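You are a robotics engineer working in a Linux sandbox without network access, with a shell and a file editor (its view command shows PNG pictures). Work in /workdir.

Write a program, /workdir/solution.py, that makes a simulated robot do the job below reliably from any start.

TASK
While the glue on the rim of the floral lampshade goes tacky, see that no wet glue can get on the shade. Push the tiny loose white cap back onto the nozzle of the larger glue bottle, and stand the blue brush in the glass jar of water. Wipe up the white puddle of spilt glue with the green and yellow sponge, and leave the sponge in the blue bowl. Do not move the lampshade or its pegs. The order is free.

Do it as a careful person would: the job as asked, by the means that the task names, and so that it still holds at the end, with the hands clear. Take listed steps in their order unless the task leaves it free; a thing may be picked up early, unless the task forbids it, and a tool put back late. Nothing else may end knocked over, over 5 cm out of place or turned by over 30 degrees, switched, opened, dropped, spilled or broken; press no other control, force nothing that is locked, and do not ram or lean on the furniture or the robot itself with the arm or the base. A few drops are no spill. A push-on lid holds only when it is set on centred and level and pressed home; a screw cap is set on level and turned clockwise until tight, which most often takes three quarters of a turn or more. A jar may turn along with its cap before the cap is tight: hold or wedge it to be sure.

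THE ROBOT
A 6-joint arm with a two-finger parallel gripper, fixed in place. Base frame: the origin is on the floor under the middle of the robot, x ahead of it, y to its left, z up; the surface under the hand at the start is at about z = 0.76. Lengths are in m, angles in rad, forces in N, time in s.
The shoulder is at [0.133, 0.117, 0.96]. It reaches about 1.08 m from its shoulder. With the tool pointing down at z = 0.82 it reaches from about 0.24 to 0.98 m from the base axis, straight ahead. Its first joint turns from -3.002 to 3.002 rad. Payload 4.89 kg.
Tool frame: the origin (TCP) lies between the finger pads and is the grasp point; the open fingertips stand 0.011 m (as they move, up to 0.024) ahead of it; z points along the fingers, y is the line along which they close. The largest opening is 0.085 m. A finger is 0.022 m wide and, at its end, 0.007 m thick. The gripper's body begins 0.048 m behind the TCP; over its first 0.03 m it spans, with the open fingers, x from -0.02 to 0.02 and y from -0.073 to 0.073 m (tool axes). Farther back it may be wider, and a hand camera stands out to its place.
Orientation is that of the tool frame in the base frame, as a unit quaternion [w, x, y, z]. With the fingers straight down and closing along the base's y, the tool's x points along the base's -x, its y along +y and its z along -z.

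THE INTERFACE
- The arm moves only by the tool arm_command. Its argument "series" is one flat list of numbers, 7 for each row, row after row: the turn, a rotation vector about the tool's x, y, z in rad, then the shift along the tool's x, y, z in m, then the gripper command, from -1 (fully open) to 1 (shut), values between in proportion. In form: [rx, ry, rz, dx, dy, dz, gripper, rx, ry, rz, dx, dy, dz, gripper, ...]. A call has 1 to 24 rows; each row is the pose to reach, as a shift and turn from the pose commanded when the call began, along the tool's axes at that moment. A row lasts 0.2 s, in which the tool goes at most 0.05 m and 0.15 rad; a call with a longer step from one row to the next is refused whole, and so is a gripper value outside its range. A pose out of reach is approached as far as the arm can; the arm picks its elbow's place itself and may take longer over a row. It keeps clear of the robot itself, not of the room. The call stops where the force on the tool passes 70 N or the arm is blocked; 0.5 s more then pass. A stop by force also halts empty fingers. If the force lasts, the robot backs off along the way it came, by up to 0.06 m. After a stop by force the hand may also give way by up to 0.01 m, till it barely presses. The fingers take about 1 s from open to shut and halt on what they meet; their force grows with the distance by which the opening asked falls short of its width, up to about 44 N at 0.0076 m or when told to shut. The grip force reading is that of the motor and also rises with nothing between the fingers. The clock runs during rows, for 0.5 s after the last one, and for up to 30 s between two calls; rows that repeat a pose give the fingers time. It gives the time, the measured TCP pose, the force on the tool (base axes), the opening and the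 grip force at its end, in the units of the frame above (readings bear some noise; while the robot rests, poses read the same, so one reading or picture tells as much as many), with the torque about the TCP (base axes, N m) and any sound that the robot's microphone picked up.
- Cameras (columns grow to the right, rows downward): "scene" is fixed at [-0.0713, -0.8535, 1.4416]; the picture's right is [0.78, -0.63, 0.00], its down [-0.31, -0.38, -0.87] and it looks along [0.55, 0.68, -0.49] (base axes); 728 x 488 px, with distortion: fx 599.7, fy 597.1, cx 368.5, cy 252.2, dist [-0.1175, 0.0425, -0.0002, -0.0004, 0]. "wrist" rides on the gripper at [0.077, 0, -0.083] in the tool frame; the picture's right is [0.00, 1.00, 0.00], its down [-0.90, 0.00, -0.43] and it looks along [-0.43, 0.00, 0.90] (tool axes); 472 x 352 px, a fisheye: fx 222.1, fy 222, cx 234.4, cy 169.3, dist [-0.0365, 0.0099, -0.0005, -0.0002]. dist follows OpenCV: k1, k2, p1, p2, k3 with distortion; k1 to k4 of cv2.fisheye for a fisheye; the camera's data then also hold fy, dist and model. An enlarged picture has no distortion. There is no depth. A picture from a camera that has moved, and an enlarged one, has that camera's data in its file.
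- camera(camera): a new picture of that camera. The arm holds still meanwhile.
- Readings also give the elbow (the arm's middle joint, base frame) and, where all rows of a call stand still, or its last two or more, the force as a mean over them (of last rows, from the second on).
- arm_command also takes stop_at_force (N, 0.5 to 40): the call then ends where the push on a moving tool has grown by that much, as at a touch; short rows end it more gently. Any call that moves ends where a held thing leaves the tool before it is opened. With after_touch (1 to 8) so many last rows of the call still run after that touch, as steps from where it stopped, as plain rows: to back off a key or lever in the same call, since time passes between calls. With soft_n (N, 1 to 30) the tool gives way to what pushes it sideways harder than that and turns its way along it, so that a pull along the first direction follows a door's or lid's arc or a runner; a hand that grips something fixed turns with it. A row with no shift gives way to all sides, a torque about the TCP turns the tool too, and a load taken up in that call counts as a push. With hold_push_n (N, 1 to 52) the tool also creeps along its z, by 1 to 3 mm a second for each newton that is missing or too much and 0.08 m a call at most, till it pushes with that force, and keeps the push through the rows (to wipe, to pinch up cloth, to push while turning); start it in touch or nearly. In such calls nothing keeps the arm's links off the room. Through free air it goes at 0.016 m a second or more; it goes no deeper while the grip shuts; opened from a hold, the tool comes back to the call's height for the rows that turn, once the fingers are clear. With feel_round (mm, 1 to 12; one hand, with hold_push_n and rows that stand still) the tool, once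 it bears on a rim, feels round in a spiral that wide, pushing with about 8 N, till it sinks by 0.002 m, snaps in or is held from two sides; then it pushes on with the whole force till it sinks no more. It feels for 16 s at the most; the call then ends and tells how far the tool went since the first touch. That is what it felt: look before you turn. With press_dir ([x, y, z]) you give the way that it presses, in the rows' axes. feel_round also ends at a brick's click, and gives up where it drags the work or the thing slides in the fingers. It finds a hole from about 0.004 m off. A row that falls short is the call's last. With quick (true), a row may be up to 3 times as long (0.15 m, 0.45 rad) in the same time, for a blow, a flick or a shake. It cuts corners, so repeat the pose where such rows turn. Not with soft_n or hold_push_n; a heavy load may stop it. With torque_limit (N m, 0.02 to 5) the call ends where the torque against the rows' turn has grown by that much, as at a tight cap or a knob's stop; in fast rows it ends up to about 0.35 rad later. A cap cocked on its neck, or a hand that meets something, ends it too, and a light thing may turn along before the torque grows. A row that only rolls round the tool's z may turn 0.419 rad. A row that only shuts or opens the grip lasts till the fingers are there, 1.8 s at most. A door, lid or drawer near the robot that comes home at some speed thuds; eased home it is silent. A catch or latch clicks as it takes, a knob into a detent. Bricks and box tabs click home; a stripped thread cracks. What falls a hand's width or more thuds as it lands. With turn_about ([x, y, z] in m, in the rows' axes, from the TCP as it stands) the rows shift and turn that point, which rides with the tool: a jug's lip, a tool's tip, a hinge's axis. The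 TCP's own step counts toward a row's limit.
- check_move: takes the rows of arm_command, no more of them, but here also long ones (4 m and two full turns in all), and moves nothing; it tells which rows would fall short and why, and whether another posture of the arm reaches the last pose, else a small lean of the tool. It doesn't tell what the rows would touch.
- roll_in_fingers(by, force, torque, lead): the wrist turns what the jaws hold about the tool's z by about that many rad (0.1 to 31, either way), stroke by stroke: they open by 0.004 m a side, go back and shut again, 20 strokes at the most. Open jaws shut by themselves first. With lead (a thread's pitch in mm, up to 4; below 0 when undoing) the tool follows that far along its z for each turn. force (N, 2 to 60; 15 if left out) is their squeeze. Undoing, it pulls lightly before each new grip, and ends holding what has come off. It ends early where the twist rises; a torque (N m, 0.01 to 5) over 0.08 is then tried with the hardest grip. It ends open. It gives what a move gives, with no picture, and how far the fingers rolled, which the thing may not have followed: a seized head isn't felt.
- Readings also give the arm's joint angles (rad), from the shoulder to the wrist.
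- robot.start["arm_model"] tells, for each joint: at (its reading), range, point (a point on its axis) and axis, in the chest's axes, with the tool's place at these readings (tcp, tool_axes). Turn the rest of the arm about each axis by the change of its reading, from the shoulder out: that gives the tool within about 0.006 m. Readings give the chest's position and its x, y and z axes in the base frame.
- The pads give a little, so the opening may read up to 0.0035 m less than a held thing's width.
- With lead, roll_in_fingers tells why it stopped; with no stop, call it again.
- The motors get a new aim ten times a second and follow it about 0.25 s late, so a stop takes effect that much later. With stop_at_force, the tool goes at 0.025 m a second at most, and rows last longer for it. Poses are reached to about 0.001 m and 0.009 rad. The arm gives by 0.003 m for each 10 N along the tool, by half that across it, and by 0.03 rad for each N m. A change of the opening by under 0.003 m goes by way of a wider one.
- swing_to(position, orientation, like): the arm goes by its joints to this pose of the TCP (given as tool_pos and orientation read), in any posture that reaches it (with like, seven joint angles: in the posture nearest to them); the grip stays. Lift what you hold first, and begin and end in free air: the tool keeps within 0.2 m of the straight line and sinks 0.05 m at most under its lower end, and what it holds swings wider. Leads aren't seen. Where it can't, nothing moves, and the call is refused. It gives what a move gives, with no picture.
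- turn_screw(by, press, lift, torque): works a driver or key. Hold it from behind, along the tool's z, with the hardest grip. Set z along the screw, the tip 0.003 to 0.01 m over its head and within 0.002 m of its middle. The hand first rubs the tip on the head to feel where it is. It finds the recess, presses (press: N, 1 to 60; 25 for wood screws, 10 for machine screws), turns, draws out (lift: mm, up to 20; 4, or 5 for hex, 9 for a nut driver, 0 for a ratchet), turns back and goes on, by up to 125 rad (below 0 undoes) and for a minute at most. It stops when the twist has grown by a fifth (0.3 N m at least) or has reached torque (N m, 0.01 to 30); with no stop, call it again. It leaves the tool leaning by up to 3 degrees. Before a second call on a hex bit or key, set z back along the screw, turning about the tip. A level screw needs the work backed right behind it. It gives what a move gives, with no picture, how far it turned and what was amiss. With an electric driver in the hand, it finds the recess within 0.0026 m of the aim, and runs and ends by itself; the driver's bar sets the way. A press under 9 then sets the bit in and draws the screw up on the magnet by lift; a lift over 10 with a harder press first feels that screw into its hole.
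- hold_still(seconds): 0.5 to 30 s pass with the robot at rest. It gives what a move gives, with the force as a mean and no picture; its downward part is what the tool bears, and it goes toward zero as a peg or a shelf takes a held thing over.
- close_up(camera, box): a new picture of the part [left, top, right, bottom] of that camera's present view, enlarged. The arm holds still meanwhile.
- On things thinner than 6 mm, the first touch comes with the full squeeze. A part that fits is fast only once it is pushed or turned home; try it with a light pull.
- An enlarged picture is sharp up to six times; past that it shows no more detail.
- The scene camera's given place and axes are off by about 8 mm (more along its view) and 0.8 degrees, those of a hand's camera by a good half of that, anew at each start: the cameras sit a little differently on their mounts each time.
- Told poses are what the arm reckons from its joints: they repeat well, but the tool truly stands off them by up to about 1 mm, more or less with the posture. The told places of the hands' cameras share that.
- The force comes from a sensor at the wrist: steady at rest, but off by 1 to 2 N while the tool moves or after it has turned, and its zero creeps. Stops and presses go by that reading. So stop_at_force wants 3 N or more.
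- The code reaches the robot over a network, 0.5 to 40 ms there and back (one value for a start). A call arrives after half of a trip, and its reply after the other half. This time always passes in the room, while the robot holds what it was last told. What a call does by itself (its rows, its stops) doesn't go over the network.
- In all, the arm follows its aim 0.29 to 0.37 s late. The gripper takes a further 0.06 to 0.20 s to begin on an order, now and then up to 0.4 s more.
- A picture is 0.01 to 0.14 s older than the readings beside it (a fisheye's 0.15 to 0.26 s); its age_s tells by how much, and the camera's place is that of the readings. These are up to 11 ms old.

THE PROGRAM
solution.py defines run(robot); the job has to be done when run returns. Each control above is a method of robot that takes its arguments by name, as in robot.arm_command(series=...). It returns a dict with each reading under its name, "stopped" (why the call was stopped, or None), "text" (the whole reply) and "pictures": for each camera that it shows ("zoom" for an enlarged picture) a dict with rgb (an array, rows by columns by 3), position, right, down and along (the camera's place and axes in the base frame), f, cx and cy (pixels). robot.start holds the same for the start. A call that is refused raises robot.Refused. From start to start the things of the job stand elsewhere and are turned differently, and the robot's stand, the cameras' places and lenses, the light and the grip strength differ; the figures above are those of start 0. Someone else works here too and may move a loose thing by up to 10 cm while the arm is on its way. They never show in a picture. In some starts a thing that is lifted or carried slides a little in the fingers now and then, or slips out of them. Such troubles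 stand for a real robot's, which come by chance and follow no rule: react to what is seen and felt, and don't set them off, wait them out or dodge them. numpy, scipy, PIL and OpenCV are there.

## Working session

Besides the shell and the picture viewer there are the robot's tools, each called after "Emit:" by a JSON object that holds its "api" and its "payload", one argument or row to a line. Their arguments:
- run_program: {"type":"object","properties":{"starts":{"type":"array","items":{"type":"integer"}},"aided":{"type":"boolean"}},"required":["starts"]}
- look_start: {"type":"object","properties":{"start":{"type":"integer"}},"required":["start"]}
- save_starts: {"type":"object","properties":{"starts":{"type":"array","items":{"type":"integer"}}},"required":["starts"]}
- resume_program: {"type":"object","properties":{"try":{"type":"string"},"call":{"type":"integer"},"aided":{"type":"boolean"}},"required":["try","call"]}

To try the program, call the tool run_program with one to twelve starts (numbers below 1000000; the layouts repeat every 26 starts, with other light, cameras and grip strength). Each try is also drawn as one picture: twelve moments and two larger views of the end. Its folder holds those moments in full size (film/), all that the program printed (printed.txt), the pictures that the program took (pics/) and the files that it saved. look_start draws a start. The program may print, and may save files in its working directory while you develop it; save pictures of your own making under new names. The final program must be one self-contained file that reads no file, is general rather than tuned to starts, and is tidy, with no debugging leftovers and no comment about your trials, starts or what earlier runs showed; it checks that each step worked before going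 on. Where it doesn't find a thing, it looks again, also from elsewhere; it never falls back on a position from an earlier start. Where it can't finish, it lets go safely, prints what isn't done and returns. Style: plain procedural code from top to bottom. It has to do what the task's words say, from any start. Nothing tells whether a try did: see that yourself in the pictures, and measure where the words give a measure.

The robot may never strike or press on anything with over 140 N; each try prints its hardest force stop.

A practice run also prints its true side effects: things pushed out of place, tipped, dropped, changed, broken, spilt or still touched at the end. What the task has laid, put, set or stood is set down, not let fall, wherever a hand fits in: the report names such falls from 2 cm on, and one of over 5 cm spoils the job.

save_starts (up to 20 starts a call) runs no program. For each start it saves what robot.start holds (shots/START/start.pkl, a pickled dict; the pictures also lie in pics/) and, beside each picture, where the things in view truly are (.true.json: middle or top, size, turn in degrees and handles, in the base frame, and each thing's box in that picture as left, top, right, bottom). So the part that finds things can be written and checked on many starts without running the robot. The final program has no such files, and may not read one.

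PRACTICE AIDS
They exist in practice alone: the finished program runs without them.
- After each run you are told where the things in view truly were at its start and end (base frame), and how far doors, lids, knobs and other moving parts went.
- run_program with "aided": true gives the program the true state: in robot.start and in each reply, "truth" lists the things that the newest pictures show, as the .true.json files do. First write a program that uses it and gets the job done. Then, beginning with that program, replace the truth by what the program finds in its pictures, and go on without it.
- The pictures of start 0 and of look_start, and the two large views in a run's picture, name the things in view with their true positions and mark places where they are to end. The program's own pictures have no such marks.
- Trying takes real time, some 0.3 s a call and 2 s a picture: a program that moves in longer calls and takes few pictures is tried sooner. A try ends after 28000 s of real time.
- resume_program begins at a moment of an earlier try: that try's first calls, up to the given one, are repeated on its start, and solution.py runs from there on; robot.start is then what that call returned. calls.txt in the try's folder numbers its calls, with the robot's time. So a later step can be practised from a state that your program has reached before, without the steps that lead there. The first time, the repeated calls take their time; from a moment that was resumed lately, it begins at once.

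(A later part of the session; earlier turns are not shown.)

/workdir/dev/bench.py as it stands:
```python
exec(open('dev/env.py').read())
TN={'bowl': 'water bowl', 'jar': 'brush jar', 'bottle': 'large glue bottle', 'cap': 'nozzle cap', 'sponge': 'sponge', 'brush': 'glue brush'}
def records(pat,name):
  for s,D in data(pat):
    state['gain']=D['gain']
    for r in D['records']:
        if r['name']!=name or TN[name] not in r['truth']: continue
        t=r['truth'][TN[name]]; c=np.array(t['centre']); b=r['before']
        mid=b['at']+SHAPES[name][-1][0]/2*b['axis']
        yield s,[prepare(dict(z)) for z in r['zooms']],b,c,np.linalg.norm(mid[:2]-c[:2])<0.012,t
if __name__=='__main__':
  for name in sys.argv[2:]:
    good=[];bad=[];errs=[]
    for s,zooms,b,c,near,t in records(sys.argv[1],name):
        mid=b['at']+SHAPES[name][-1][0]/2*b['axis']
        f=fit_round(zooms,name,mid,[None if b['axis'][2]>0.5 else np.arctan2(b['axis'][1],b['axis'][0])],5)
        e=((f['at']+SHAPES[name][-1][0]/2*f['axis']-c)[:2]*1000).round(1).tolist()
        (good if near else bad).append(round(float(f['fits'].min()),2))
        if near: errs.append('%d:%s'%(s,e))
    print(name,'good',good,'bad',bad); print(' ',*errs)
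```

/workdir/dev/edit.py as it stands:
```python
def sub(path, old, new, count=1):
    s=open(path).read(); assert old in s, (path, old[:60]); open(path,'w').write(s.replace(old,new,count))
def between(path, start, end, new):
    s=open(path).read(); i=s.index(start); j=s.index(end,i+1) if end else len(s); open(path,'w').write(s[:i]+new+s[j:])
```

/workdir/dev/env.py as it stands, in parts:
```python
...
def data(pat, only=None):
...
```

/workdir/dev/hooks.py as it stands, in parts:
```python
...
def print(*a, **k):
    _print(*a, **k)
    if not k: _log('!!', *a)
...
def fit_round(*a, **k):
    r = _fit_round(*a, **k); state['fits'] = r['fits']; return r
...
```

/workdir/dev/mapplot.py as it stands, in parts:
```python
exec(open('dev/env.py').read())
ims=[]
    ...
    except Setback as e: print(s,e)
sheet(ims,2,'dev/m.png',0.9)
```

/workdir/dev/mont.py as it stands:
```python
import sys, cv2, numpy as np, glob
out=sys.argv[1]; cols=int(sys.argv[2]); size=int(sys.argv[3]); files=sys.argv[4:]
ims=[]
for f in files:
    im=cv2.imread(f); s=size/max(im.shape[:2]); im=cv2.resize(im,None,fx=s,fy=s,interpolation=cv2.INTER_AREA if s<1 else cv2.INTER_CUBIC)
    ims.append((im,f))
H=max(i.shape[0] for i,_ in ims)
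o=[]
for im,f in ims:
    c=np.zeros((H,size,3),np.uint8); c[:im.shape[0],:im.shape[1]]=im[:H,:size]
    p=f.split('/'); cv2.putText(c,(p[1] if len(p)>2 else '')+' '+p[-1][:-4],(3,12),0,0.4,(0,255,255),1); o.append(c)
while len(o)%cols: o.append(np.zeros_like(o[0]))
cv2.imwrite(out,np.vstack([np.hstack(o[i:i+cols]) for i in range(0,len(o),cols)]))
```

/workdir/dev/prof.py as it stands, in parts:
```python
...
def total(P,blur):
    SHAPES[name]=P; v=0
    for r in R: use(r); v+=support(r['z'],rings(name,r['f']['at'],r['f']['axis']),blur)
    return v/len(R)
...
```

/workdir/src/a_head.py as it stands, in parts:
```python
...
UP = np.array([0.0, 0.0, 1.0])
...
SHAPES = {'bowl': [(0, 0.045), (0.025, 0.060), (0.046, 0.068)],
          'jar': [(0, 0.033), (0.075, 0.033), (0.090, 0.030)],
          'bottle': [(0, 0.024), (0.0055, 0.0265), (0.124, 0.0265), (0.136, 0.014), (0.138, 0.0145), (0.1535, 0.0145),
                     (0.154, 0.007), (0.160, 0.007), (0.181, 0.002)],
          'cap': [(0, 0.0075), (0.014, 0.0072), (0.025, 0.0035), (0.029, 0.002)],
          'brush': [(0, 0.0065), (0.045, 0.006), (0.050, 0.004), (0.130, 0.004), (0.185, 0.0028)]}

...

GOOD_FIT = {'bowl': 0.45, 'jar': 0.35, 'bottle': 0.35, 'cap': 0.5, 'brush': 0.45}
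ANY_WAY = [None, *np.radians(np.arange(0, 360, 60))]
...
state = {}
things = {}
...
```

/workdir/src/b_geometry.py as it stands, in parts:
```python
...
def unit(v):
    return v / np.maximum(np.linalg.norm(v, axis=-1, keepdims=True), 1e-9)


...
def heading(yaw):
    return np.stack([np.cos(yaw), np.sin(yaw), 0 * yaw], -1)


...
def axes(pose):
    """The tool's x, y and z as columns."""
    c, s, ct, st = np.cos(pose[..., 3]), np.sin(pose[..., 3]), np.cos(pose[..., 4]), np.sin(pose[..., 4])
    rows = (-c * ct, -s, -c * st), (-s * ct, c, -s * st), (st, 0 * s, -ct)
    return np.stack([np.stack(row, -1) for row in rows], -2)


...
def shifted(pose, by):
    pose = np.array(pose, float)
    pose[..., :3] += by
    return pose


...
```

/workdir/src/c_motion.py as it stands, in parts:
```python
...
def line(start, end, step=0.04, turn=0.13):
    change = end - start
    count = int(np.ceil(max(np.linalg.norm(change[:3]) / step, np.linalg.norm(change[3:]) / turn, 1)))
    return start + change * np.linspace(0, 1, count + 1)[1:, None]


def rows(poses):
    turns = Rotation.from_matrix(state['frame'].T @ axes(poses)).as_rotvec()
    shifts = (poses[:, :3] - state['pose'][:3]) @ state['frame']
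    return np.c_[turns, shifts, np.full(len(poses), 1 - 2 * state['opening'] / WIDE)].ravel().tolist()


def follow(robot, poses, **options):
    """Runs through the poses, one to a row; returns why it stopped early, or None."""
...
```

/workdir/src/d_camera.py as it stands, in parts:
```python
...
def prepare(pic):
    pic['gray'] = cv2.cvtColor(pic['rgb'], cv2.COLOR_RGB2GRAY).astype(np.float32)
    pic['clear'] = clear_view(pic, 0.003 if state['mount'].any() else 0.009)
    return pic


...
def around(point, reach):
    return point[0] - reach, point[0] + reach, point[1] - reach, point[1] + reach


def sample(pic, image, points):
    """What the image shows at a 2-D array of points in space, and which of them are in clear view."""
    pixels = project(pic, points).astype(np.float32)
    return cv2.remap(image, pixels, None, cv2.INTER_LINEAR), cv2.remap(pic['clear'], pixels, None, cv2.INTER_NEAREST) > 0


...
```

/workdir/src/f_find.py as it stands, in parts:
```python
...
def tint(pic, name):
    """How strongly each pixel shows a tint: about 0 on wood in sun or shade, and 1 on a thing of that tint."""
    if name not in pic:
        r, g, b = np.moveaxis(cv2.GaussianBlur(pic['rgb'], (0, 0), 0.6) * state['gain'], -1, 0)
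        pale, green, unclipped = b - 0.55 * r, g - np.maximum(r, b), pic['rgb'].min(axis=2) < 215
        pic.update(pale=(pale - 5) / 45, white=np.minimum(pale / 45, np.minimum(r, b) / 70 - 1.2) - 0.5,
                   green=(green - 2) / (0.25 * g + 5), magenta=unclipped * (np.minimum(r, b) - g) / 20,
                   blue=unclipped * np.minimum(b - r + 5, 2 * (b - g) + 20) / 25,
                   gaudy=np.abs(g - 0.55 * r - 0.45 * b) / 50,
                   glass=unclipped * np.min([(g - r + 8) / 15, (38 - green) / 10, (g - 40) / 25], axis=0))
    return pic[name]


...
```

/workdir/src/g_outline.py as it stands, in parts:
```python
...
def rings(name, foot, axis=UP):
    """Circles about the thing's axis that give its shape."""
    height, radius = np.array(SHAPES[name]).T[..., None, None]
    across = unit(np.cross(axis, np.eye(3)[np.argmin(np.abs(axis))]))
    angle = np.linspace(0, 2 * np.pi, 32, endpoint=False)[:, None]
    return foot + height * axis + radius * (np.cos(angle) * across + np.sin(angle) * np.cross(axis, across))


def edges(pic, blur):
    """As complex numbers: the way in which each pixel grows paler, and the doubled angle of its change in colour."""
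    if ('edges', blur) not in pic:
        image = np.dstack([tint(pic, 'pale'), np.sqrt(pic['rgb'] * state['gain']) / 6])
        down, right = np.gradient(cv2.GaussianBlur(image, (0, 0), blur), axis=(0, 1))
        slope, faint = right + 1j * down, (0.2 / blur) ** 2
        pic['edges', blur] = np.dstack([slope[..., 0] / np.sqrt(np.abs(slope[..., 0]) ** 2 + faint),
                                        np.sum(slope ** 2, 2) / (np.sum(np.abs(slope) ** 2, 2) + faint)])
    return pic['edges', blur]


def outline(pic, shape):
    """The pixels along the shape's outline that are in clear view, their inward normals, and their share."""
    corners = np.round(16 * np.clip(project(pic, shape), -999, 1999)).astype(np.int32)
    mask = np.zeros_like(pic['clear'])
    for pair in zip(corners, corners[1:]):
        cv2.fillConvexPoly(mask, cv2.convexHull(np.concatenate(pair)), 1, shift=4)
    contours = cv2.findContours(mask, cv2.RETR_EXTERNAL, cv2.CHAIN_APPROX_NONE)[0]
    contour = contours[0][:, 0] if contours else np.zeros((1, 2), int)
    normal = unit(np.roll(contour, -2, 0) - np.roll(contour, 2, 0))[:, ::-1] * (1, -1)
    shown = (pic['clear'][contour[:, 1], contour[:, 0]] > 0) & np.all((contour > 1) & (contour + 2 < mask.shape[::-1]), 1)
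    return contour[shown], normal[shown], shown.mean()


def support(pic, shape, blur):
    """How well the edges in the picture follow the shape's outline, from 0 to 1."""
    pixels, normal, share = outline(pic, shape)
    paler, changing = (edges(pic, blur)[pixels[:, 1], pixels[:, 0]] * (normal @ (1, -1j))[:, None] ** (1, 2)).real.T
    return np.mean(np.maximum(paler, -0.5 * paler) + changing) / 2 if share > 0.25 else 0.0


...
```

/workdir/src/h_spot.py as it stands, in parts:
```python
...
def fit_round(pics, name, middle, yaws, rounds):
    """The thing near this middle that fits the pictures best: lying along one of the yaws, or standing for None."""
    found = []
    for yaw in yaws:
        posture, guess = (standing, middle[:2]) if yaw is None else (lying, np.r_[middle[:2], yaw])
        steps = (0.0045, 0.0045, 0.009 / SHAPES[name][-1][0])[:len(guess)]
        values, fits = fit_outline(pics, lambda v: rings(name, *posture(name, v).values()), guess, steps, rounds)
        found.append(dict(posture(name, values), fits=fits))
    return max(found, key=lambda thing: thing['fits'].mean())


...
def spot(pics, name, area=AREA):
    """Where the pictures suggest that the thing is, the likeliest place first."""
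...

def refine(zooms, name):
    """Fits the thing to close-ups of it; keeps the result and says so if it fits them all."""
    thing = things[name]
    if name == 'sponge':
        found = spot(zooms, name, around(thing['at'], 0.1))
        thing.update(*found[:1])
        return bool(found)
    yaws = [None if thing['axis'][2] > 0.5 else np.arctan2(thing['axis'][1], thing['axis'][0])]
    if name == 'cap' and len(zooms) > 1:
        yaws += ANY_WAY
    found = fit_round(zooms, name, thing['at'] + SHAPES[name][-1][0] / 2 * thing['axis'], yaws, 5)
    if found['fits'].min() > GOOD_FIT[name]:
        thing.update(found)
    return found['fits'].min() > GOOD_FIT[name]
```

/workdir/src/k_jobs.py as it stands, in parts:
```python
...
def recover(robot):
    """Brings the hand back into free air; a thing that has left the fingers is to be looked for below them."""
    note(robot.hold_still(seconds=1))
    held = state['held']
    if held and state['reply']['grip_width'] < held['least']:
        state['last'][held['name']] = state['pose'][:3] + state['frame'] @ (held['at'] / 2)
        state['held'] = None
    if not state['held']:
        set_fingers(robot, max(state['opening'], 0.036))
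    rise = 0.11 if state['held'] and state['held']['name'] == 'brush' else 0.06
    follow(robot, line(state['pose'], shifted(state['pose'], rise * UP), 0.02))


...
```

Emit:
{"api": "run_program", "payload": {
  "starts": [24,25,2,3,6,7],
  "aided": true
}}

```text
start 24: the program ran to its end; ended at 321 s after 288 calls; force stops 0; side effects: none; picture: runs/018_start24/film.png
truly, at the start (base frame, m): glue nozzle middle [0.616, -0.559, 0.919], turned -10.0 degrees; glue brush middle [0.306, -0.235, 0.764], turned -81.0 degrees; brush jar middle [0.503, -0.303, 0.805], turned -91.0 degrees; sponge middle [0.52, -0.53, 0.776]; water bowl middle [0.337, -0.791, 0.783], turned -134.0 degrees
truly, at the end (base frame, m): glue nozzle middle [0.616, -0.559, 0.919], turned -10.0 degrees; glue brush middle [0.306, -0.235, 0.764], turned -81.0 degrees; brush jar middle [0.503, -0.303, 0.805], turned -91.0 degrees; sponge middle [0.337, -0.792, 0.79]; water bowl middle [0.337, -0.791, 0.783], turned -134.0 degrees; nozzle cap middle [0.616, -0.559, 0.934], turned -95.0 degrees; double-sided tape roll middle [0.6, -0.23, 0.766], turned -90.0 degrees; tucking tool middle [0.586, -0.431, 0.765], turned -65.0 degrees; large glue bottle middle [0.616, -0.559, 0.834], turned -10.0 degrees
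truly, parts that move: kit box lid turns from 0 (shut) to 170 (open) degrees: 0 at the start, 0 to 0 on the way, 0 at the end; lamp switch turns from -11 (shut) to 11 (open) degrees: -11 at the start, -11 to -11 on the way, -11 at the end; peg lever turns from 0 (shut) to 15 (open) degrees: 7.3 at the start, 7.3 to 7.3 on the way, 7.3 at the end; peg lever turns from 0 (shut) to 15 (open) degrees: 7.3 at the start, 7.3 to 7.3 on the way, 7.3 at the end; peg lever turns from 0 (shut) to 15 (open) degrees: 7.3 at the start, 7.3 to 7.3 on the way, 7.3 at the end; peg lever turns from 0 (shut) to 15 (open) degrees: 7.3 at the start, 7.3 to 7.3 on the way, 7.3 at the end; peg lever turns from 0 (shut) to 15 (open) degrees: 7.3 at the start, 7.3 to 7.3 on the way, 7.3 at the end; peg lever turns from 0 (shut) to 15 (open) degrees: -0 at the start, -0 to -0 on the way, -0 at the end
cap_bottle: the cap is not where it was
cap_bottle: the cap is not where it was
stand_brush: there is no room for the hand
stand_brush: there is no room for the hand
stand_brush: there is no room for the hand
stand_brush: there is no room for the hand
stand_brush: there is no room for the hand
NOT DONE stand_brush

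start 25: the program ran to its end; ended at 306 s after 224 calls; force stops 0; side effects: none; picture: runs/018_start25/film.png
truly, at the start (base frame, m): glue nozzle middle [0.799, -0.528, 0.919], turned 4.0 degrees; glue brush middle [0.356, -0.291, 0.764], turned -106.0 degrees; brush jar middle [0.61, -0.32, 0.805], turned -90.0 degrees; sponge middle [0.622, -0.543, 0.776]; water bowl middle [0.376, -0.535, 0.783], turned -3.0 degrees; double-sided tape roll middle [0.7, -0.23, 0.766], turned -90.0 degrees; lining panel middle [0.685, -0.05, 0.76], turned -86.0 degrees; tucking tool middle [0.686, -0.432, 0.765], turned -65.0 degrees; light bulb middle [0.915, 0.05, 1.087], turned -90.0 degrees; shade ring middle [0.915, 0.05, 1.03], turned -90.0 degrees
truly, at the end (base frame, m): glue nozzle middle [0.799, -0.528, 0.919], turned 5.0 degrees; glue brush middle [0.604, -0.343, 0.855], turned 75.0 degrees; brush jar middle [0.61, -0.32, 0.805], turned -90.0 degrees; sponge middle [0.375, -0.536, 0.79]; water bowl middle [0.376, -0.535, 0.783], turned -3.0 degrees; nozzle cap middle [0.799, -0.528, 0.934], turned -88.0 degrees; double-sided tape roll middle [0.7, -0.23, 0.766], turned -90.0 degrees
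truly, parts that move: peg lever turns from 0 (shut) to 15 (open) degrees: 7.3 at the start, 7.3 to 7.3 on the way, 7.3 at the end; peg lever turns from 0 (shut) to 15 (open) degrees: 7.3 at the start, 7.3 to 7.3 on the way, 7.3 at the end; peg lever turns from 0 (shut) to 15 (open) degrees: 7.3 at the start, 7.3 to 7.3 on the way, 7.3 at the end; kit box lid turns from 0 (shut) to 170 (open) degrees: 0 at the start, 0 to 0 on the way, 0 at the end; peg lever turns from 0 (shut) to 15 (open) degrees: 7.3 at the start, -0 to 7.3 on the way, 7.3 at the end; lamp switch turns from -11 (shut) to 11 (open) degrees: -11 at the start, -11 to -11 on the way, -11 at the end; peg lever turns from 0 (shut) to 15 (open) degrees: -0 at the start, -0 to -0 on the way, -0 at the end; peg lever turns from 0 (shut) to 15 (open) degrees: -0 at the start, -0 to -0 on the way, -0 at the end

start 2: the program ran to its end; ended at 297 s after 229 calls; force stops 0; side effects: none; picture: runs/018_start2/film.png
truly, at the start (base frame, m): glue nozzle middle [0.773, -0.401, 0.919], turned -167.0 degrees; glue brush middle [0.44, -0.155, 0.764], turned 5.0 degrees; brush jar middle [0.587, -0.31, 0.805], turned 124.0 degrees; sponge middle [0.62, -0.53, 0.776]; water bowl middle [0.436, -0.693, 0.783], turned 19.0 degrees; double-sided tape roll middle [0.7, -0.23, 0.766], turned -90.0 degrees; large glue bottle middle [0.773, -0.401, 0.834], turned -167.0 degrees; tucking tool middle [0.686, -0.432, 0.765], turned -65.0 degrees; lining panel middle [0.685, -0.05, 0.76], turned -86.0 degrees
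truly, at the end (base frame, m): glue nozzle middle [0.773, -0.401, 0.919], turned -167.0 degrees; glue brush middle [0.606, -0.303, 0.846], turned -152.0 degrees; brush jar middle [0.587, -0.31, 0.805], turned 124.0 degrees; sponge middle [0.437, -0.695, 0.79]; water bowl middle [0.436, -0.693, 0.783], turned 19.0 degrees; nozzle cap middle [0.773, -0.401, 0.934], turned -104.0 degrees; large glue bottle middle [0.773, -0.401, 0.834], turned -167.0 degrees; double-sided tape roll middle [0.7, -0.23, 0.766], turned -90.0 degrees
truly, parts that move: peg lever turns from 0 (shut) to 15 (open) degrees: 7.3 at the start, 7.3 to 7.3 on the way, 7.3 at the end; peg lever turns from 0 (shut) to 15 (open) degrees: 7.3 at the start, 7.3 to 7.3 on the way, 7.3 at the end; kit box lid turns from 0 (shut) to 170 (open) degrees: 0 at the start, 0 to 0 on the way, 0 at the end; peg lever turns from 0 (shut) to 15 (open) degrees: 7.3 at the start, 7.3 to 7.3 on the way, 7.3 at the end; peg lever turns from 0 (shut) to 15 (open) degrees: 7.3 at the start, 7.3 to 7.3 on the way, 7.3 at the end; lamp switch turns from -11 (shut) to 11 (open) degrees: -11 at the start, -11 to -11 on the way, -11 at the end; peg lever turns from 0 (shut) to 15 (open) degrees: -0 at the start, -0 to -0 on the way, -0 at the end; peg lever turns from 0 (shut) to 15 (open) degrees: -0 at the start, -0 to -0 on the way, -0 at the end

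start 3: the program ran to its end; ended at 401 s after 341 calls; force stops 0; side effects: glue brush is still touched; picture: runs/018_start3/film.png
truly, at the start (base frame, m): glue nozzle middle [0.789, -0.344, 0.919], turned 1.0 degrees; glue brush middle [0.307, -0.224, 0.764], turned -83.0 degrees; brush jar middle [0.536, -0.279, 0.805], turned 154.0 degrees; sponge middle [0.57, -0.48, 0.776]; water bowl middle [0.39, -0.634, 0.783], turned 124.0 degrees; double-sided tape roll middle [0.65, -0.18, 0.766], turned -90.0 degrees; lining panel middle [0.635, 0.0, 0.76], turned -86.0 degrees; tucking tool middle [0.636, -0.382, 0.765], turned -65.0 degrees
truly, at the end (base frame, m): glue nozzle middle [0.789, -0.344, 0.919], turned 1.0 degrees; glue brush middle [0.536, -0.281, 1.189], turned -144.0 degrees; brush jar middle [0.536, -0.279, 0.805], turned 154.0 degrees; sponge middle [0.391, -0.635, 0.79]; water bowl middle [0.39, -0.634, 0.783], turned 124.0 degrees; nozzle cap middle [0.789, -0.344, 0.934], turned -89.0 degrees
truly, parts that move: kit box lid turns from 0 (shut) to 170 (open) degrees: 0 at the start, 0 to 0 on the way, 0 at the end; peg lever turns from 0 (shut) to 15 (open) degrees: 7.3 at the start, 7.3 to 7.3 on the way, 7.3 at the end; peg lever turns from 0 (shut) to 15 (open) degrees: 7.3 at the start, 7.3 to 7.3 on the way, 7.3 at the end; peg lever turns from 0 (shut) to 15 (open) degrees: 7.3 at the start, 7.3 to 7.3 on the way, 7.3 at the end; peg lever turns from 0 (shut) to 15 (open) degrees: 7.3 at the start, 7.3 to 7.3 on the way, 7.3 at the end; peg lever turns from 0 (shut) to 15 (open) degrees: -0 at the start, -0 to -0 on the way, -0 at the end; lamp switch turns from -11 (shut) to 11 (open) degrees: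 -11 at the start, -11 to -11 on the way, -11 at the end; peg lever turns from 0 (shut) to 15 (open) degrees: 7.3 at the start, 7.3 to 7.3 on the way, 7.3 at the end
stand_brush: the jar is not where it was
stand_brush: the jar is not where it was
stand_brush: the jar is not where it was
stand_brush: the jar is not where it was
stand_brush: the jar is not where it was
NOT DONE stand_brush
put_back: a move ended early: there is no clear way
put_back: a move ended early: there is no clear way
Traceback (most recent call last):
  File "solution.py", line 1227, in run
    _run(_Robot(robot))
    ~~~~^^^^^^^^^^^^^^^
  File "solution.py", line 1137, in run
    travel(robot, np.r_[0.5, -0.3, 1.16, 0, 0])
    ~~~~~~^^^^^^^^^^^^^^^^^^^^^^^^^^^^^^^^^^^^^
  File "solution.py", line 683, in travel
    raise Setback(f'a move ended early: {stopped}')
<run_path>.Setback: a move ended early: there is no clear way

start 6: the program ran to its end; ended at 307 s after 223 calls; force stops 0; side effects: none; picture: runs/018_start6/film.png
truly, at the start (base frame, m): glue nozzle middle [0.817, -0.227, 0.919], turned 90.0 degrees; glue brush middle [0.359, -0.258, 0.764], turned 82.0 degrees; brush jar middle [0.492, -0.26, 0.805], turned -99.0 degrees; sponge middle [0.52, -0.53, 0.776]; water bowl middle [0.357, -0.536, 0.783], turned 115.0 degrees
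truly, at the end (base frame, m): glue nozzle middle [0.816, -0.226, 0.919], turned 90.0 degrees; glue brush middle [0.493, -0.258, 0.858], turned -107.0 degrees; brush jar middle [0.492, -0.26, 0.805], turned -99.0 degrees; sponge middle [0.358, -0.538, 0.79]; water bowl middle [0.357, -0.536, 0.783], turned 115.0 degrees; nozzle cap middle [0.816, -0.226, 0.934], turned -63.0 degrees; double-sided tape roll middle [0.6, -0.23, 0.766], turned -90.0 degrees; tucking tool middle [0.586, -0.431, 0.765], turned -65.0 degrees
truly, parts that move: kit box lid turns from 0 (shut) to 170 (open) degrees: 0 at the start, 0 to 0 on the way, 0 at the end; lamp switch turns from -11 (shut) to 11 (open) degrees: -11 at the start, -11 to -11 on the way, -11 at the end; peg lever turns from 0 (shut) to 15 (open) degrees: 7.3 at the start, 7.3 to 7.3 on the way, 7.3 at the end; peg lever turns from 0 (shut) to 15 (open) degrees: 7.3 at the start, 7.3 to 7.3 on the way, 7.3 at the end; peg lever turns from 0 (shut) to 15 (open) degrees: 7.3 at the start, 7.3 to 7.3 on the way, 7.3 at the end; peg lever turns from 0 (shut) to 15 (open) degrees: 7.3 at the start, 7.3 to 7.3 on the way, 7.3 at the end; peg lever turns from 0 (shut) to 15 (open) degrees: -0 at the start, -0 to -0 on the way, -0 at the end; peg lever turns from 0 (shut) to 15 (open) degrees: -0 at the start, -0 to -0 on the way, -0 at the end

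start 7: the program ran to its end; ended at 356 s after 294 calls; force stops 0; side effects: none; picture: runs/018_start7/film.png
truly, at the start (base frame, m): glue nozzle middle [0.771, -0.368, 0.919], turned 69.0 degrees; glue brush middle [0.32, -0.294, 0.764], turned 34.0 degrees; brush jar middle [0.545, -0.22, 0.805], turned -94.0 degrees; sponge middle [0.57, -0.48, 0.776]; water bowl middle [0.375, -0.625, 0.783], turned 78.0 degrees
truly, at the end (base frame, m): glue nozzle middle [0.771, -0.368, 0.919], turned 70.0 degrees; glue brush middle [0.547, -0.219, 0.858], turned -146.0 degrees; brush jar middle [0.545, -0.22, 0.805], turned -94.0 degrees; sponge middle [0.376, -0.627, 0.79]; water bowl middle [0.375, -0.625, 0.783], turned 78.0 degrees; nozzle cap middle [0.771, -0.368, 0.934], turned -77.0 degrees; tucking tool middle [0.636, -0.381, 0.765], turned -65.0 degrees; large glue bottle middle [0.771, -0.368, 0.834], turned 70.0 degrees; double-sided tape roll middle [0.65, -0.18, 0.766], turned -90.0 degrees
truly, parts that move: peg lever turns from 0 (shut) to 15 (open) degrees: 7.3 at the start, 7.3 to 7.3 on the way, 7.3 at the end; peg lever turns from 0 (shut) to 15 (open) degrees: 7.3 at the start, 7.3 to 7.3 on the way, 7.3 at the end; peg lever turns from 0 (shut) to 15 (open) degrees: 7.3 at the start, 7.3 to 7.3 on the way, 7.3 at the end; peg lever turns from 0 (shut) to 15 (open) degrees: -0 at the start, -0 to -0 on the way, -0 at the end; peg lever turns from 0 (shut) to 15 (open) degrees: -0 at the start, -0 to -0 on the way, -0 at the end; kit box lid turns from 0 (shut) to 170 (open) degrees: 0 at the start, 0 to 0 on the way, 0 at the end; peg lever turns from 0 (shut) to 15 (open) degrees: 7.3 at the start, 7.3 to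 7.3 on the way, 7.3 at the end; lamp switch turns from -11 (shut) to 11 (open) degrees: -11 at the start, -11 to -11 on the way, -11 at the end
stand_brush: the brush is not where it was
```

```bash
cd /workdir
grep short runs/018_start24/log.txt | cut -c8-210 | sort | uniq -c | sort -rn | head -4; grep 'refine cap' runs/018_start24/log.txt | cut -c1-110; grep 'refine jar' runs/018_start3/log.txt | cut -c1-110 | head -5; grep -h 'in hand cap' runs/018_start*/log.txt | awk '{printf "%s ", $6 $7 $8 "t" $10}'
cat > dev/t13.py <<'E'
exec(open('dev/env.py').read())
ims=[]
for s,name in ((3,'jar'),(24,'cap')):
  for s,D in data('runs/018_start*',(s,)):
    state['gain']=D['gain']
    R=[r for r in D['records'] if r['name']==name][:3]
    for r in R:
        z=prepare(r['zooms'][0]); im=z['rgb'].copy(); im[z['clear']==0]//=2
        px,_,sh=outline(z,rings(name,r['before']['at'])); im[px[::2,1],px[::2,0]]=(255,0,0)
        cv2.putText(im,'%d %s %.2f'%(s,r['ok'],sh),(3,15),0,0.5,(255,255,0),1); ims.append(im)
sheet(ims,3,'dev/m.png',0.8)
E
python3 dev/t13.py
```

```text
      4    short row 14, 15, 16 (row 14: joint 6 at its end (1 is at the shoulder); short by 0.005 m and 0.75 rad; no clear posture reaches the last pose from here; it does with the tool turned by [-0.017, -0.24
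      4    short row 14, 15, 16 (row 14: joint 6 at its end (1 is at the shoulder); short by 0.005 m and 0.733 rad; another posture of the arm reaches the last pose)
      4    short row 14, 15, 16 (row 14: joint 6 at its end (1 is at the shoulder); short by 0.005 m and 0.698 rad; another posture of the arm reaches the last pose)
      3    short row 14, 15, 16 (row 14: joint 6 at its end (1 is at the shoulder); short by 0.005 m and 0.75 rad; another posture of the arm reaches the last pose)
 214.4 refine cap 1 True [0.58] err [0.6, 0.2] pose [0.65, -0.49, 0.86, -1.83, -0.52] cpu 0.5
 221.0 refine cap 1 False [0.5] err [0.6, 0.2] pose [0.65, -0.49, 0.79, -1.83, -0.52] cpu 0.4
 240.2 refine cap 1 True [0.58] err [0.5, 0.0] pose [0.65, -0.49, 0.86, -1.83, -0.52] cpu 0.5
 246.8 refine cap 1 False [0.49] err [0.5, 0.0] pose [0.65, -0.49, 0.79, -1.83, -0.52] cpu 0.3
 265.9 refine cap 1 True [0.58] err [0.5, 0.1] pose [0.65, -0.49, 0.86, -1.83, -0.52] cpu 0.6
 272.6 refine cap 1 True [0.53] err [0.7, 0.3] pose [0.65, -0.49, 0.79, -1.83, -0.52] cpu 0.2
 262.4 refine jar 1 False [0.17] err [-1.7, -0.6] pose [0.52, -0.3, 1.0, 1.05, -1.4] cpu 0.3
 271.4 refine jar 2 True [0.53 0.53] err [-1.3, -0.5] pose [0.52, -0.27, 0.99, -0.79, -0.35] cpu 0.6
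 288.0 refine jar 1 False [0.24] err [-1.3, -0.5] pose [0.52, -0.3, 0.89, 1.04, -1.4] cpu 0.3
 293.5 refine jar 1 True [0.45] err [22.1, 2.8] pose [0.52, -0.3, 1.0, 1.05, -1.4] cpu 0.3
 295.7 refine jar 1 True [0.54] err [30.4, 9.2] pose [0.55, -0.29, 1.0, 1.05, -1.4] cpu 0.3
[-0.2,0.5,0.3]t0 [-0.1,0.0,0.8]t0 [0.2,0.0,0.5]t0 [-1.7,1.1,0.1]t0 [1.1,0.3,-0.2]t0 [-0.3,-0.3,0.6]t0 
```

View /workdir/dev/m.png

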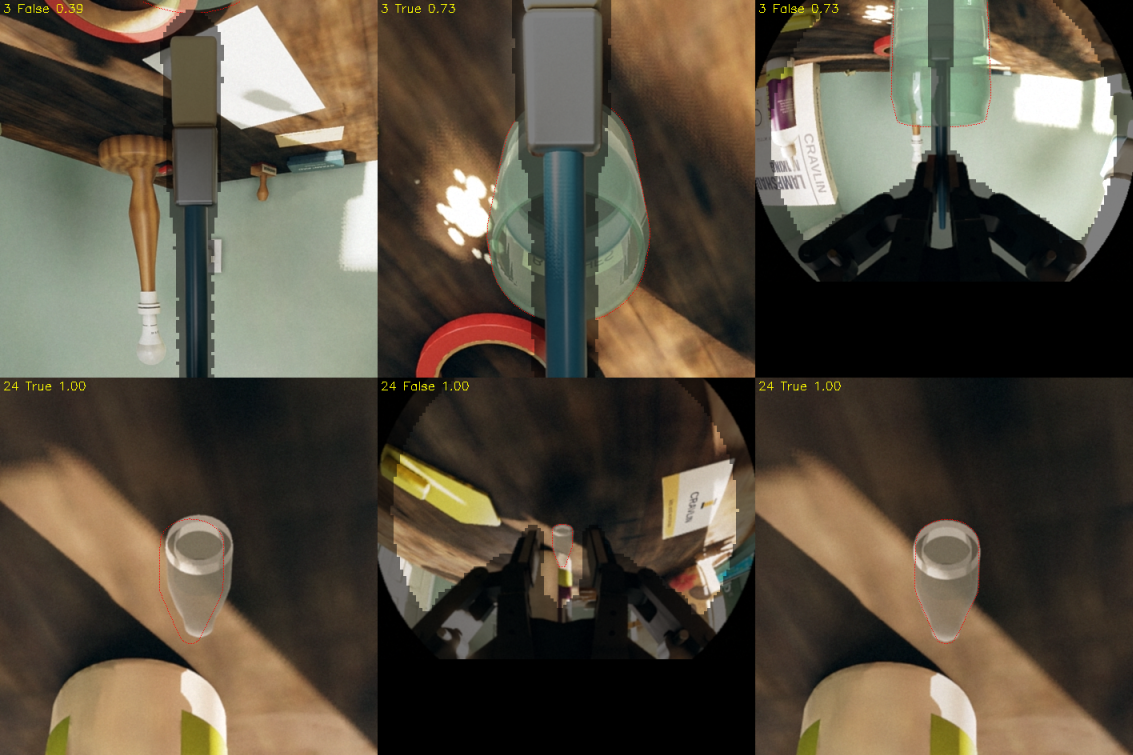

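```bash
cd /workdir && python3 - <<'E'
exec(open('dev/edit.py').read())
sub('src/c_motion.py',"""    shifts = (poses""","""    for i in range(1, len(turns)):
        if np.linalg.norm(turns[i] - turns[i - 1]) > np.pi:
            turns[i] -= 2 * np.pi * unit(turns[i])
    shifts = (poses""")
sub('src/g_outline.py',"if share > 0.25 else 0.0","if share > 0.5 else 0.0")
sub('src/k_jobs.py',"""    rise = 0.11 if state['held'] and state['held']['name'] == 'brush' else 0.06
    follow(robot, line(state['pose'], shifted(state['pose'], rise * UP), 0.02))
""","""    rise = 0.11 if state['held'] and state['held']['name'] == 'brush' else 0.06
    follow(robot, line(state['pose'], shifted(state['pose'], np.clip(1.06 - state['pose'][2], 0, rise) * UP), 0.02))
""")
E
for a in "jar SHAPES[name]=[(0,0.031),(0.004,0.0325),(0.072,0.0325),(0.080,0.030),(0.090,0.030)]" "cap SHAPES[name]=[(0,0.0075),(0.014,0.0072),(0.020,0.005),(0.026,0.0035),(0.029,0.002)]" "brush SHAPES[name]=[(0,0.0065),(0.025,0.0065),(0.045,0.006),(0.050,0.004),(0.130,0.004),(0.185,0.0028)]"; do set -- $a; python3 dev/prof.py 'runs/01[78]_start*' $1 "$2" | cut -c1-330; cp dev/m.png dev/p_$1.png; done; python3 dev/mont.py dev/m.png 1 900 dev/p_jar.png dev/p_cap.png
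```

```text
start 0.4443671682439178
0.002 0.604 0.467
0.001 0.578 0.533
0.0005 0.614 0.534
0.0003 0.613 0.533
[(0.0, 0.029), (0.004, 0.0325), (0.0735, 0.0335), (0.08, 0.03), (0.09, 0.03)]
[(1, 0.72, [1.3, -0.2]), (1, 0.48, [1.2, 0.7]), (2, 0.61, [1.9, -1.3]), (2, 0.39, [-3.4, -1.6]), (3, 0.0, [-1.7, -0.6]), (3, 0.53, [-1.9, -1.6]), (3, 0.55, [-1.2, -0.1]), (3, 0.28, [-1.7, -1.3]), (3, 0.0, [-1.3, -0.5]), (3, 0.56, [-1.0, -1.6]), (3, 0.5, [-0.3, -1.2]), (3, 0.0, [-0.6, -1.6]), (3, 0.33, [2.1, -0.5]), (4, 0.46, [-0
start 0.7065955384316148
0.002 0.787 0.706
0.001 0.781 0.711
0.0005 0.784 0.711
0.0003 0.787 0.719
[(0.0, 0.0078), (0.014, 0.0072), (0.0215, 0.005), (0.026, 0.0035), (0.029, 0.002)]
[(1, 0.8, [0.3, 1.1]), (1, 0.83, [-0.4, 0.8]), (2, 0.76, [-0.4, 0.6]), (2, 0.81, [-0.4, 0.5]), (3, 0.77, [-1.7, -0.9]), (3, 0.83, [-1.7, -0.7]), (4, 0.77, [1.0, 0.9]), (4, 0.86, [1.4, 0.8]), (5, 0.81, [0.5, 0.5]), (5, 0.81, [0.1, 0.8]), (6, 0.81, [0.8, 1.9]), (6, 0.85, [1.0, 2.0]), (7, 0.79, [-0.2, 0.7]), (7, 0.82, [-0.6, 0.9]),
start 0.7985879918310682
0.002 0.911 0.8
0.001 0.891 0.812
0.0005 0.893 0.812
0.0003 0.892 0.811
[(0.0, 0.0065), (0.025, 0.0065), (0.042, 0.007), (0.0485, 0.004), (0.13, 0.004), (0.185, 0.0028)]
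[(1, 0.81, [1.0, -0.7]), (1, 0.73, [-0.3, -2.8]), (2, 0.78, [1.7, 1.4]), (2, 0.74, [-3.2, -1.0]), (3, 0.89, [-1.4, 1.4]), (3, 0.89, [-1.3, 0.6]), (4, 0.75, [2.1, -2.0]), (4, 0.73, [0.2, -2.0]), (4, 0.8, [1.9, -1.2]), (4, 0.88, [2.0, -1.0]), (4, 0.77, [2.3, -1.3]), (5, 0.91, [-0.6, 1.0]), (5, 0.88, [-0.6, 1.6]), (6, 0.85, [2.5, -
```

```bash
cd /workdir && python3 dev/mont.py dev/m.png 1 1000 dev/p_jar.png; python3 - <<'E'
exec(open('dev/edit.py').read())
sub('src/a_head.py',"'jar': [(0, 0.033), (0.075, 0.033), (0.090, 0.030)],","'jar': [(0, 0.029), (0.004, 0.0325), (0.0735, 0.033), (0.080, 0.030), (0.090, 0.030)],")
sub('src/a_head.py',"'cap': [(0, 0.0075), (0.014, 0.0072), (0.025, 0.0035), (0.029, 0.002)],","'cap': [(0, 0.0077), (0.014, 0.0072), (0.026, 0.0035), (0.029, 0.002)],")
sub('src/a_head.py',"'brush': [(0, 0.0065), (0.045, 0.006), (0.050, 0.004),","'brush': [(0, 0.0065), (0.043, 0.0068), (0.0485, 0.004),")
E
cat > dev/bench2.py <<'E'
__name__='x'; exec(open('dev/bench.py').read())
rng=np.random.default_rng(0)
for name in sys.argv[2:]:
    good={1:[],2:[],'fish':[]};bad=[]
    for s,zooms,b,c,near,t in records(sys.argv[1],name):
        if not near: continue
        mid=b['at']+SHAPES[name][-1][0]/2*b['axis']; yaw=[None if b['axis'][2]>0.5 else np.arctan2(b['axis'][1],b['axis'][0])]
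        f=fit_round(zooms,name,mid,yaw,5); good['fish' if zooms[0].get('model')=='fisheye' else len(zooms)].append(f['fits'].min())
        for _ in range(2):
            f=fit_round(zooms,name,mid+rng.uniform(0.015,0.06)*heading(rng.uniform(0,7)),yaw,5)
            e=np.linalg.norm((f['at']+SHAPES[name][-1][0]/2*f['axis']-c)[:2])
            if e>0.007: bad.append((round(float(f['fits'].min()),2),round(e*1000)))
    print(name,{k:np.sort(v)[:7].round(2).tolist() for k,v in good.items()},'\n   bad',sorted(bad,reverse=True)[:8])
E
python3 dev/bench2.py 'runs/01[78]_start*' jar cap bottle bowl brush
```

```text
jar {1: [0.0, 0.0, 0.0, 0.46, 0.58, 0.61, 0.64], 2: [0.39, 0.43], 'fish': [0.27, 0.33, 0.39, 0.41, 0.46, 0.5, 0.61]} 
   bad [(0.27, 27), (0.22, 28), (0.22, 24), (0.2, 64), (0.19, 22), (0.18, 66), (0.17, 35), (0.17, 35)]
cap {1: [0.6, 0.61, 0.62, 0.63, 0.67, 0.68, 0.77], 2: [], 'fish': [0.51, 0.51, 0.52, 0.53, 0.62, 0.66, 0.71]} 
   bad [(0.43, 65), (0.3, 10), (0.26, 60), (0.25, 14), (0.18, 47), (0.17, 46), (0.16, 48), (0.15, 52)]
bottle {1: [0.55, 0.55, 0.57, 0.59, 0.61, 0.67, 0.68], 2: [0.45, 0.46, 0.47, 0.47, 0.5, 0.51, 0.53], 'fish': []} 
   bad [(0.29, 8), (0.26, 32), (0.25, 51), (0.21, 47), (0.21, 31), (0.2, 29), (0.19, 29), (0.18, 32)]
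bowl {1: [0.85, 0.86, 0.86, 0.87, 0.87, 0.87, 0.88], 2: [], 'fish': [0.83, 0.85, 0.86, 0.86, 0.86, 0.86, 0.87]} 
   bad [(0.34, 7), (0.3, 7), (0.28, 11), (0.24, 9), (0.23, 8), (0.19, 14), (0.16, 29), (0.15, 18)]
brush {1: [0.75, 0.76, 0.77, 0.78, 0.8, 0.8, 0.82], 2: [0.64, 0.77], 'fish': [0.71, 0.73, 0.73, 0.74, 0.77, 0.77, 0.77]} 
   bad [(0.77, 27), (0.76, 12), (0.75, 18), (0.74, 24), (0.73, 26), (0.66, 25), (0.65, 57), (0.65, 39)]
```

View /workdir/dev/m.png

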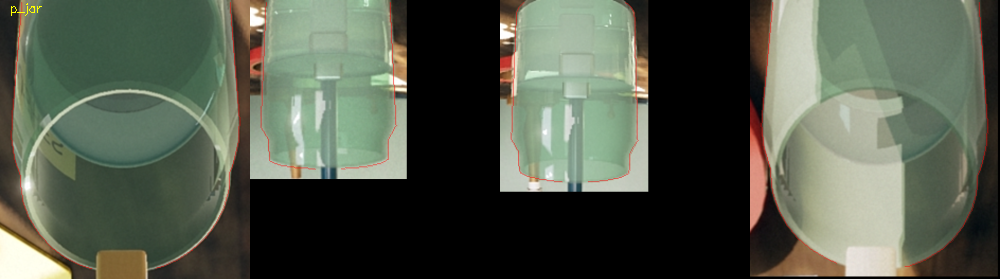

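```bash
cd /workdir && grep -n "'jar': \[(0\|'cap': \[(0\|'brush': \[(0\|GOOD_FIT =" src/a_head.py && grep -n 'np.pi \* unit' src/c_motion.py && python3 - <<'E'
exec(open('dev/edit.py').read())
between('src/g_outline.py','def edges','def outline','''def edges(pic, colour, blur):
    """As complex numbers: the way in which the tint grows at each pixel, and the doubled angle of any change in colour."""
    if (colour, blur) not in pic:
        image = np.dstack([tint(pic, colour), np.sqrt(pic['rgb'] * state['gain']) / 6])
        down, right = np.gradient(cv2.GaussianBlur(image, (0, 0), blur), axis=(0, 1))
        slope, faint = right + 1j * down, (0.2 / blur) ** 2
        pic[colour, blur] = np.dstack([slope[..., 0] / np.sqrt(np.abs(slope[..., 0]) ** 2 + faint),
                                       np.sum(slope ** 2, 2) / (np.sum(np.abs(slope) ** 2, 2) + faint)]).astype(np.complex64)
    return pic[colour, blur]


''')
between('src/g_outline.py','def support',None,'''def support(pic, shape, colour, blur):
    """How well the edges in the picture follow the outline of a shape of this tint, from 0 to 1."""
    pixels, normal, share = outline(pic, shape)
    slopes = edges(pic, colour, blur)[pixels[:, 1], pixels[:, 0]]
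    growing, changing = (slopes * (normal @ (1, -1j))[:, None] ** (1, 2)).real.T
    return np.mean(np.maximum(growing, -0.5 * growing) + changing) / 2 if share > 0.5 else 0.0


def fit_outline(pics, shape, colour, guess, steps, rounds):
    """Adjusts the parameters of shape() till its outline fits the pictures; gives them and each picture's support."""
    def fits(values):
        return np.array([support(pic, shape(values), colour, blur) for pic, blur in zip(pics, blurs)])

    best, size = np.array(guess, float), np.array(steps, float)
    middle = shape(best).mean((0, 1))
    for _ in range(rounds):
        blurs = [round(np.clip(0.5 * size[0] * pic['f'] / np.linalg.norm(middle - pic['position']), 1.5, 12))
                 for pic in pics]
        options = {'initial_simplex': np.vstack([best, best + np.diag(size)]), 'maxfev': 14 * len(best), 'xatol': 0, 'fatol': 0}
        best = minimize(lambda values: -fits(values).sum(), best, method='Nelder-Mead', options=options).x
        size /= 2
    return best, fits(best)


''')
sub('src/h_spot.py',"""        values, fits = fit_outline(pics, lambda v: rings(name, *posture(name, v).values()), guess, steps, rounds)
""","""        values, fits = fit_outline(pics, lambda v: rings(name, *posture(name, v).values()),
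                                   'aqua' if name == 'jar' else 'pale', guess, steps, rounds)
""")
sub('src/f_find.py',"gaudy=np.abs(g - 0.55 * r - 0.45 * b) / 50,","gaudy=np.abs(g - 0.55 * r - 0.45 * b) / 50, aqua=(g - r) / 25,")
sub('src/a_head.py',"GOOD_FIT = {'bowl': 0.45, 'jar': 0.35, 'bottle': 0.35, 'cap': 0.5, 'brush': 0.45}","GOOD_FIT = {'bowl': 0.5, 'jar': 0.35, 'bottle': 0.35, 'cap': 0.42, 'brush': 0.5}")
between('src/h_spot.py','def refine',None,'''def ferrule_shift(pic, brush):
    """How far along the brush its blue handle begins from where it should; None if no such place shows."""
    along = np.arange(0, 0.1, 0.001)
    strip = brush['at'] + along[:, None, None] * brush['axis'] + np.zeros((1, 2, 3))
    blue = np.clip(sample(pic, tint(pic, 'blue'), strip)[0][:, 0], 0, 1)
    steps = [blue[i:i + 20].mean() - blue[i - 20:i].mean() for i in range(20, 80)]
    return along[20 + np.argmax(steps)] - FERRULE if max(steps) > 0.25 else None


def refine(zooms, name):
    """Fits the thing to close-ups of it; keeps the result and says so if it fits them all."""
    thing = things[name]
    if name == 'sponge':
        found = spot(zooms, name, around(thing['at'], 0.1))
        thing.update(*found[:1])
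        return bool(found)
    yaws = [None if thing['axis'][2] > 0.5 else np.arctan2(thing['axis'][1], thing['axis'][0])]
    if name == 'cap' and len(zooms) > 1:
        yaws += ANY_WAY
    found = fit_round(zooms, name, thing['at'] + SHAPES[name][-1][0] / 2 * thing['axis'], yaws, 5)
    shift = ferrule_shift(zooms[-1], found) if name == 'brush' else 0
    if found['fits'].min() < GOOD_FIT[name] or shift is None:
        return False
    thing.update(found, at=found['at'] + shift * found['axis'])
    return True


''')
sub('src/a_head.py',"RESTS = ","FERRULE = 0.047\nRESTS = ")
sub('dev/prof.py',"r['f']['axis']),blur)","r['f']['axis']),'aqua' if name=='jar' else 'pale',blur)")
E
python3 dev/bench2.py 'runs/01[78]_start*' jar
cat > dev/t15.py <<'E'
__name__='x'; exec(open('dev/bench.py').read())
out=[]
for s,zooms,b,c,near,t in records('runs/01[78]_start*','brush'):
    if not near: continue
    ax=heading(np.arctan2(*b['axis'][1::-1])); r=[]
    for d in (0,0.02,-0.02):
        things['brush']=dict(b,at=b['at']+d*ax); ok=refine(zooms,'brush'); th=things['brush']
        r.append('%.0f'%(1000*(th['at']+0.0925*th['axis']-c)@ax) if ok else 'x')
    out.append('/'.join(r))
print('along err',*out)
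out=[]
for s,D in data('runs/01[78]_start*'):
    state['gain']=D['gain']; r=[]
    for p in [p for p in D['photos'] if p['held'] and p['held']['name']=='brush'][:2]:
        F=axes(p['pose']); h=p['held']; v=ferrule_shift(prepare(p),{'at':p['pose'][:3]+F@h['at'],'axis':F@h['axis']}); r.append('x' if v is None else '%.0f'%(v*1000))
    out.append('%d:%s'%(s,'/'.join(r)))
print('in hand',*out)
E
python3 dev/t15.py
```

```text
29:          'jar': [(0, 0.029), (0.004, 0.0325), (0.0735, 0.033), (0.080, 0.030), (0.090, 0.030)],
32:          'cap': [(0, 0.0077), (0.014, 0.0072), (0.026, 0.0035), (0.029, 0.002)],
33:          'brush': [(0, 0.0065), (0.043, 0.0068), (0.0485, 0.004), (0.130, 0.004), (0.185, 0.0028)]}
42:GOOD_FIT = {'bowl': 0.45, 'jar': 0.35, 'bottle': 0.35, 'cap': 0.5, 'brush': 0.45}
26:            turns[i] -= 2 * np.pi * unit(turns[i])
jar {1: [0.0, 0.0, 0.0, 0.59, 0.67, 0.69, 0.69], 2: [0.64, 0.67], 'fish': [0.53, 0.63, 0.66, 0.67, 0.72, 0.73, 0.74]} 
   bad [(0.53, 29), (0.39, 18), (0.32, 15), (0.31, 67), (0.28, 28), (0.27, 36), (0.27, 35), (0.26, 32)]
along err -1/-1/-1 -2/-3/-3 -6/-6/-6 -1/-1/-1 0/-0/0 -1/-0/-1 -0/-0/-0 2/2/2 0/1/0 0/0/1 -1/-2/-1 -2/0/-2 0/-0/0 -1/-1/-1 -0/-0/-0 -3/-3/-3 -0/-1/-0 -1/-1/-2 -2/-2/-2 -2/-2/-2 -1/-1/-1 -2/1/-2 -1/-1/-1 -2/-2/-2 17/13/17 -1/-1/-1 -2/-2/-2 -0/-0/-0 -2/-2/-2
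in hand 1:-7/22 2:x/x 3:-1/-1 4:-4/32 5:-6/23 6:-7/23 7:-6/23 8:-6/23 10:-7/21 22:-6/21 24: 24: 25:-7/22 25:-6/23
```

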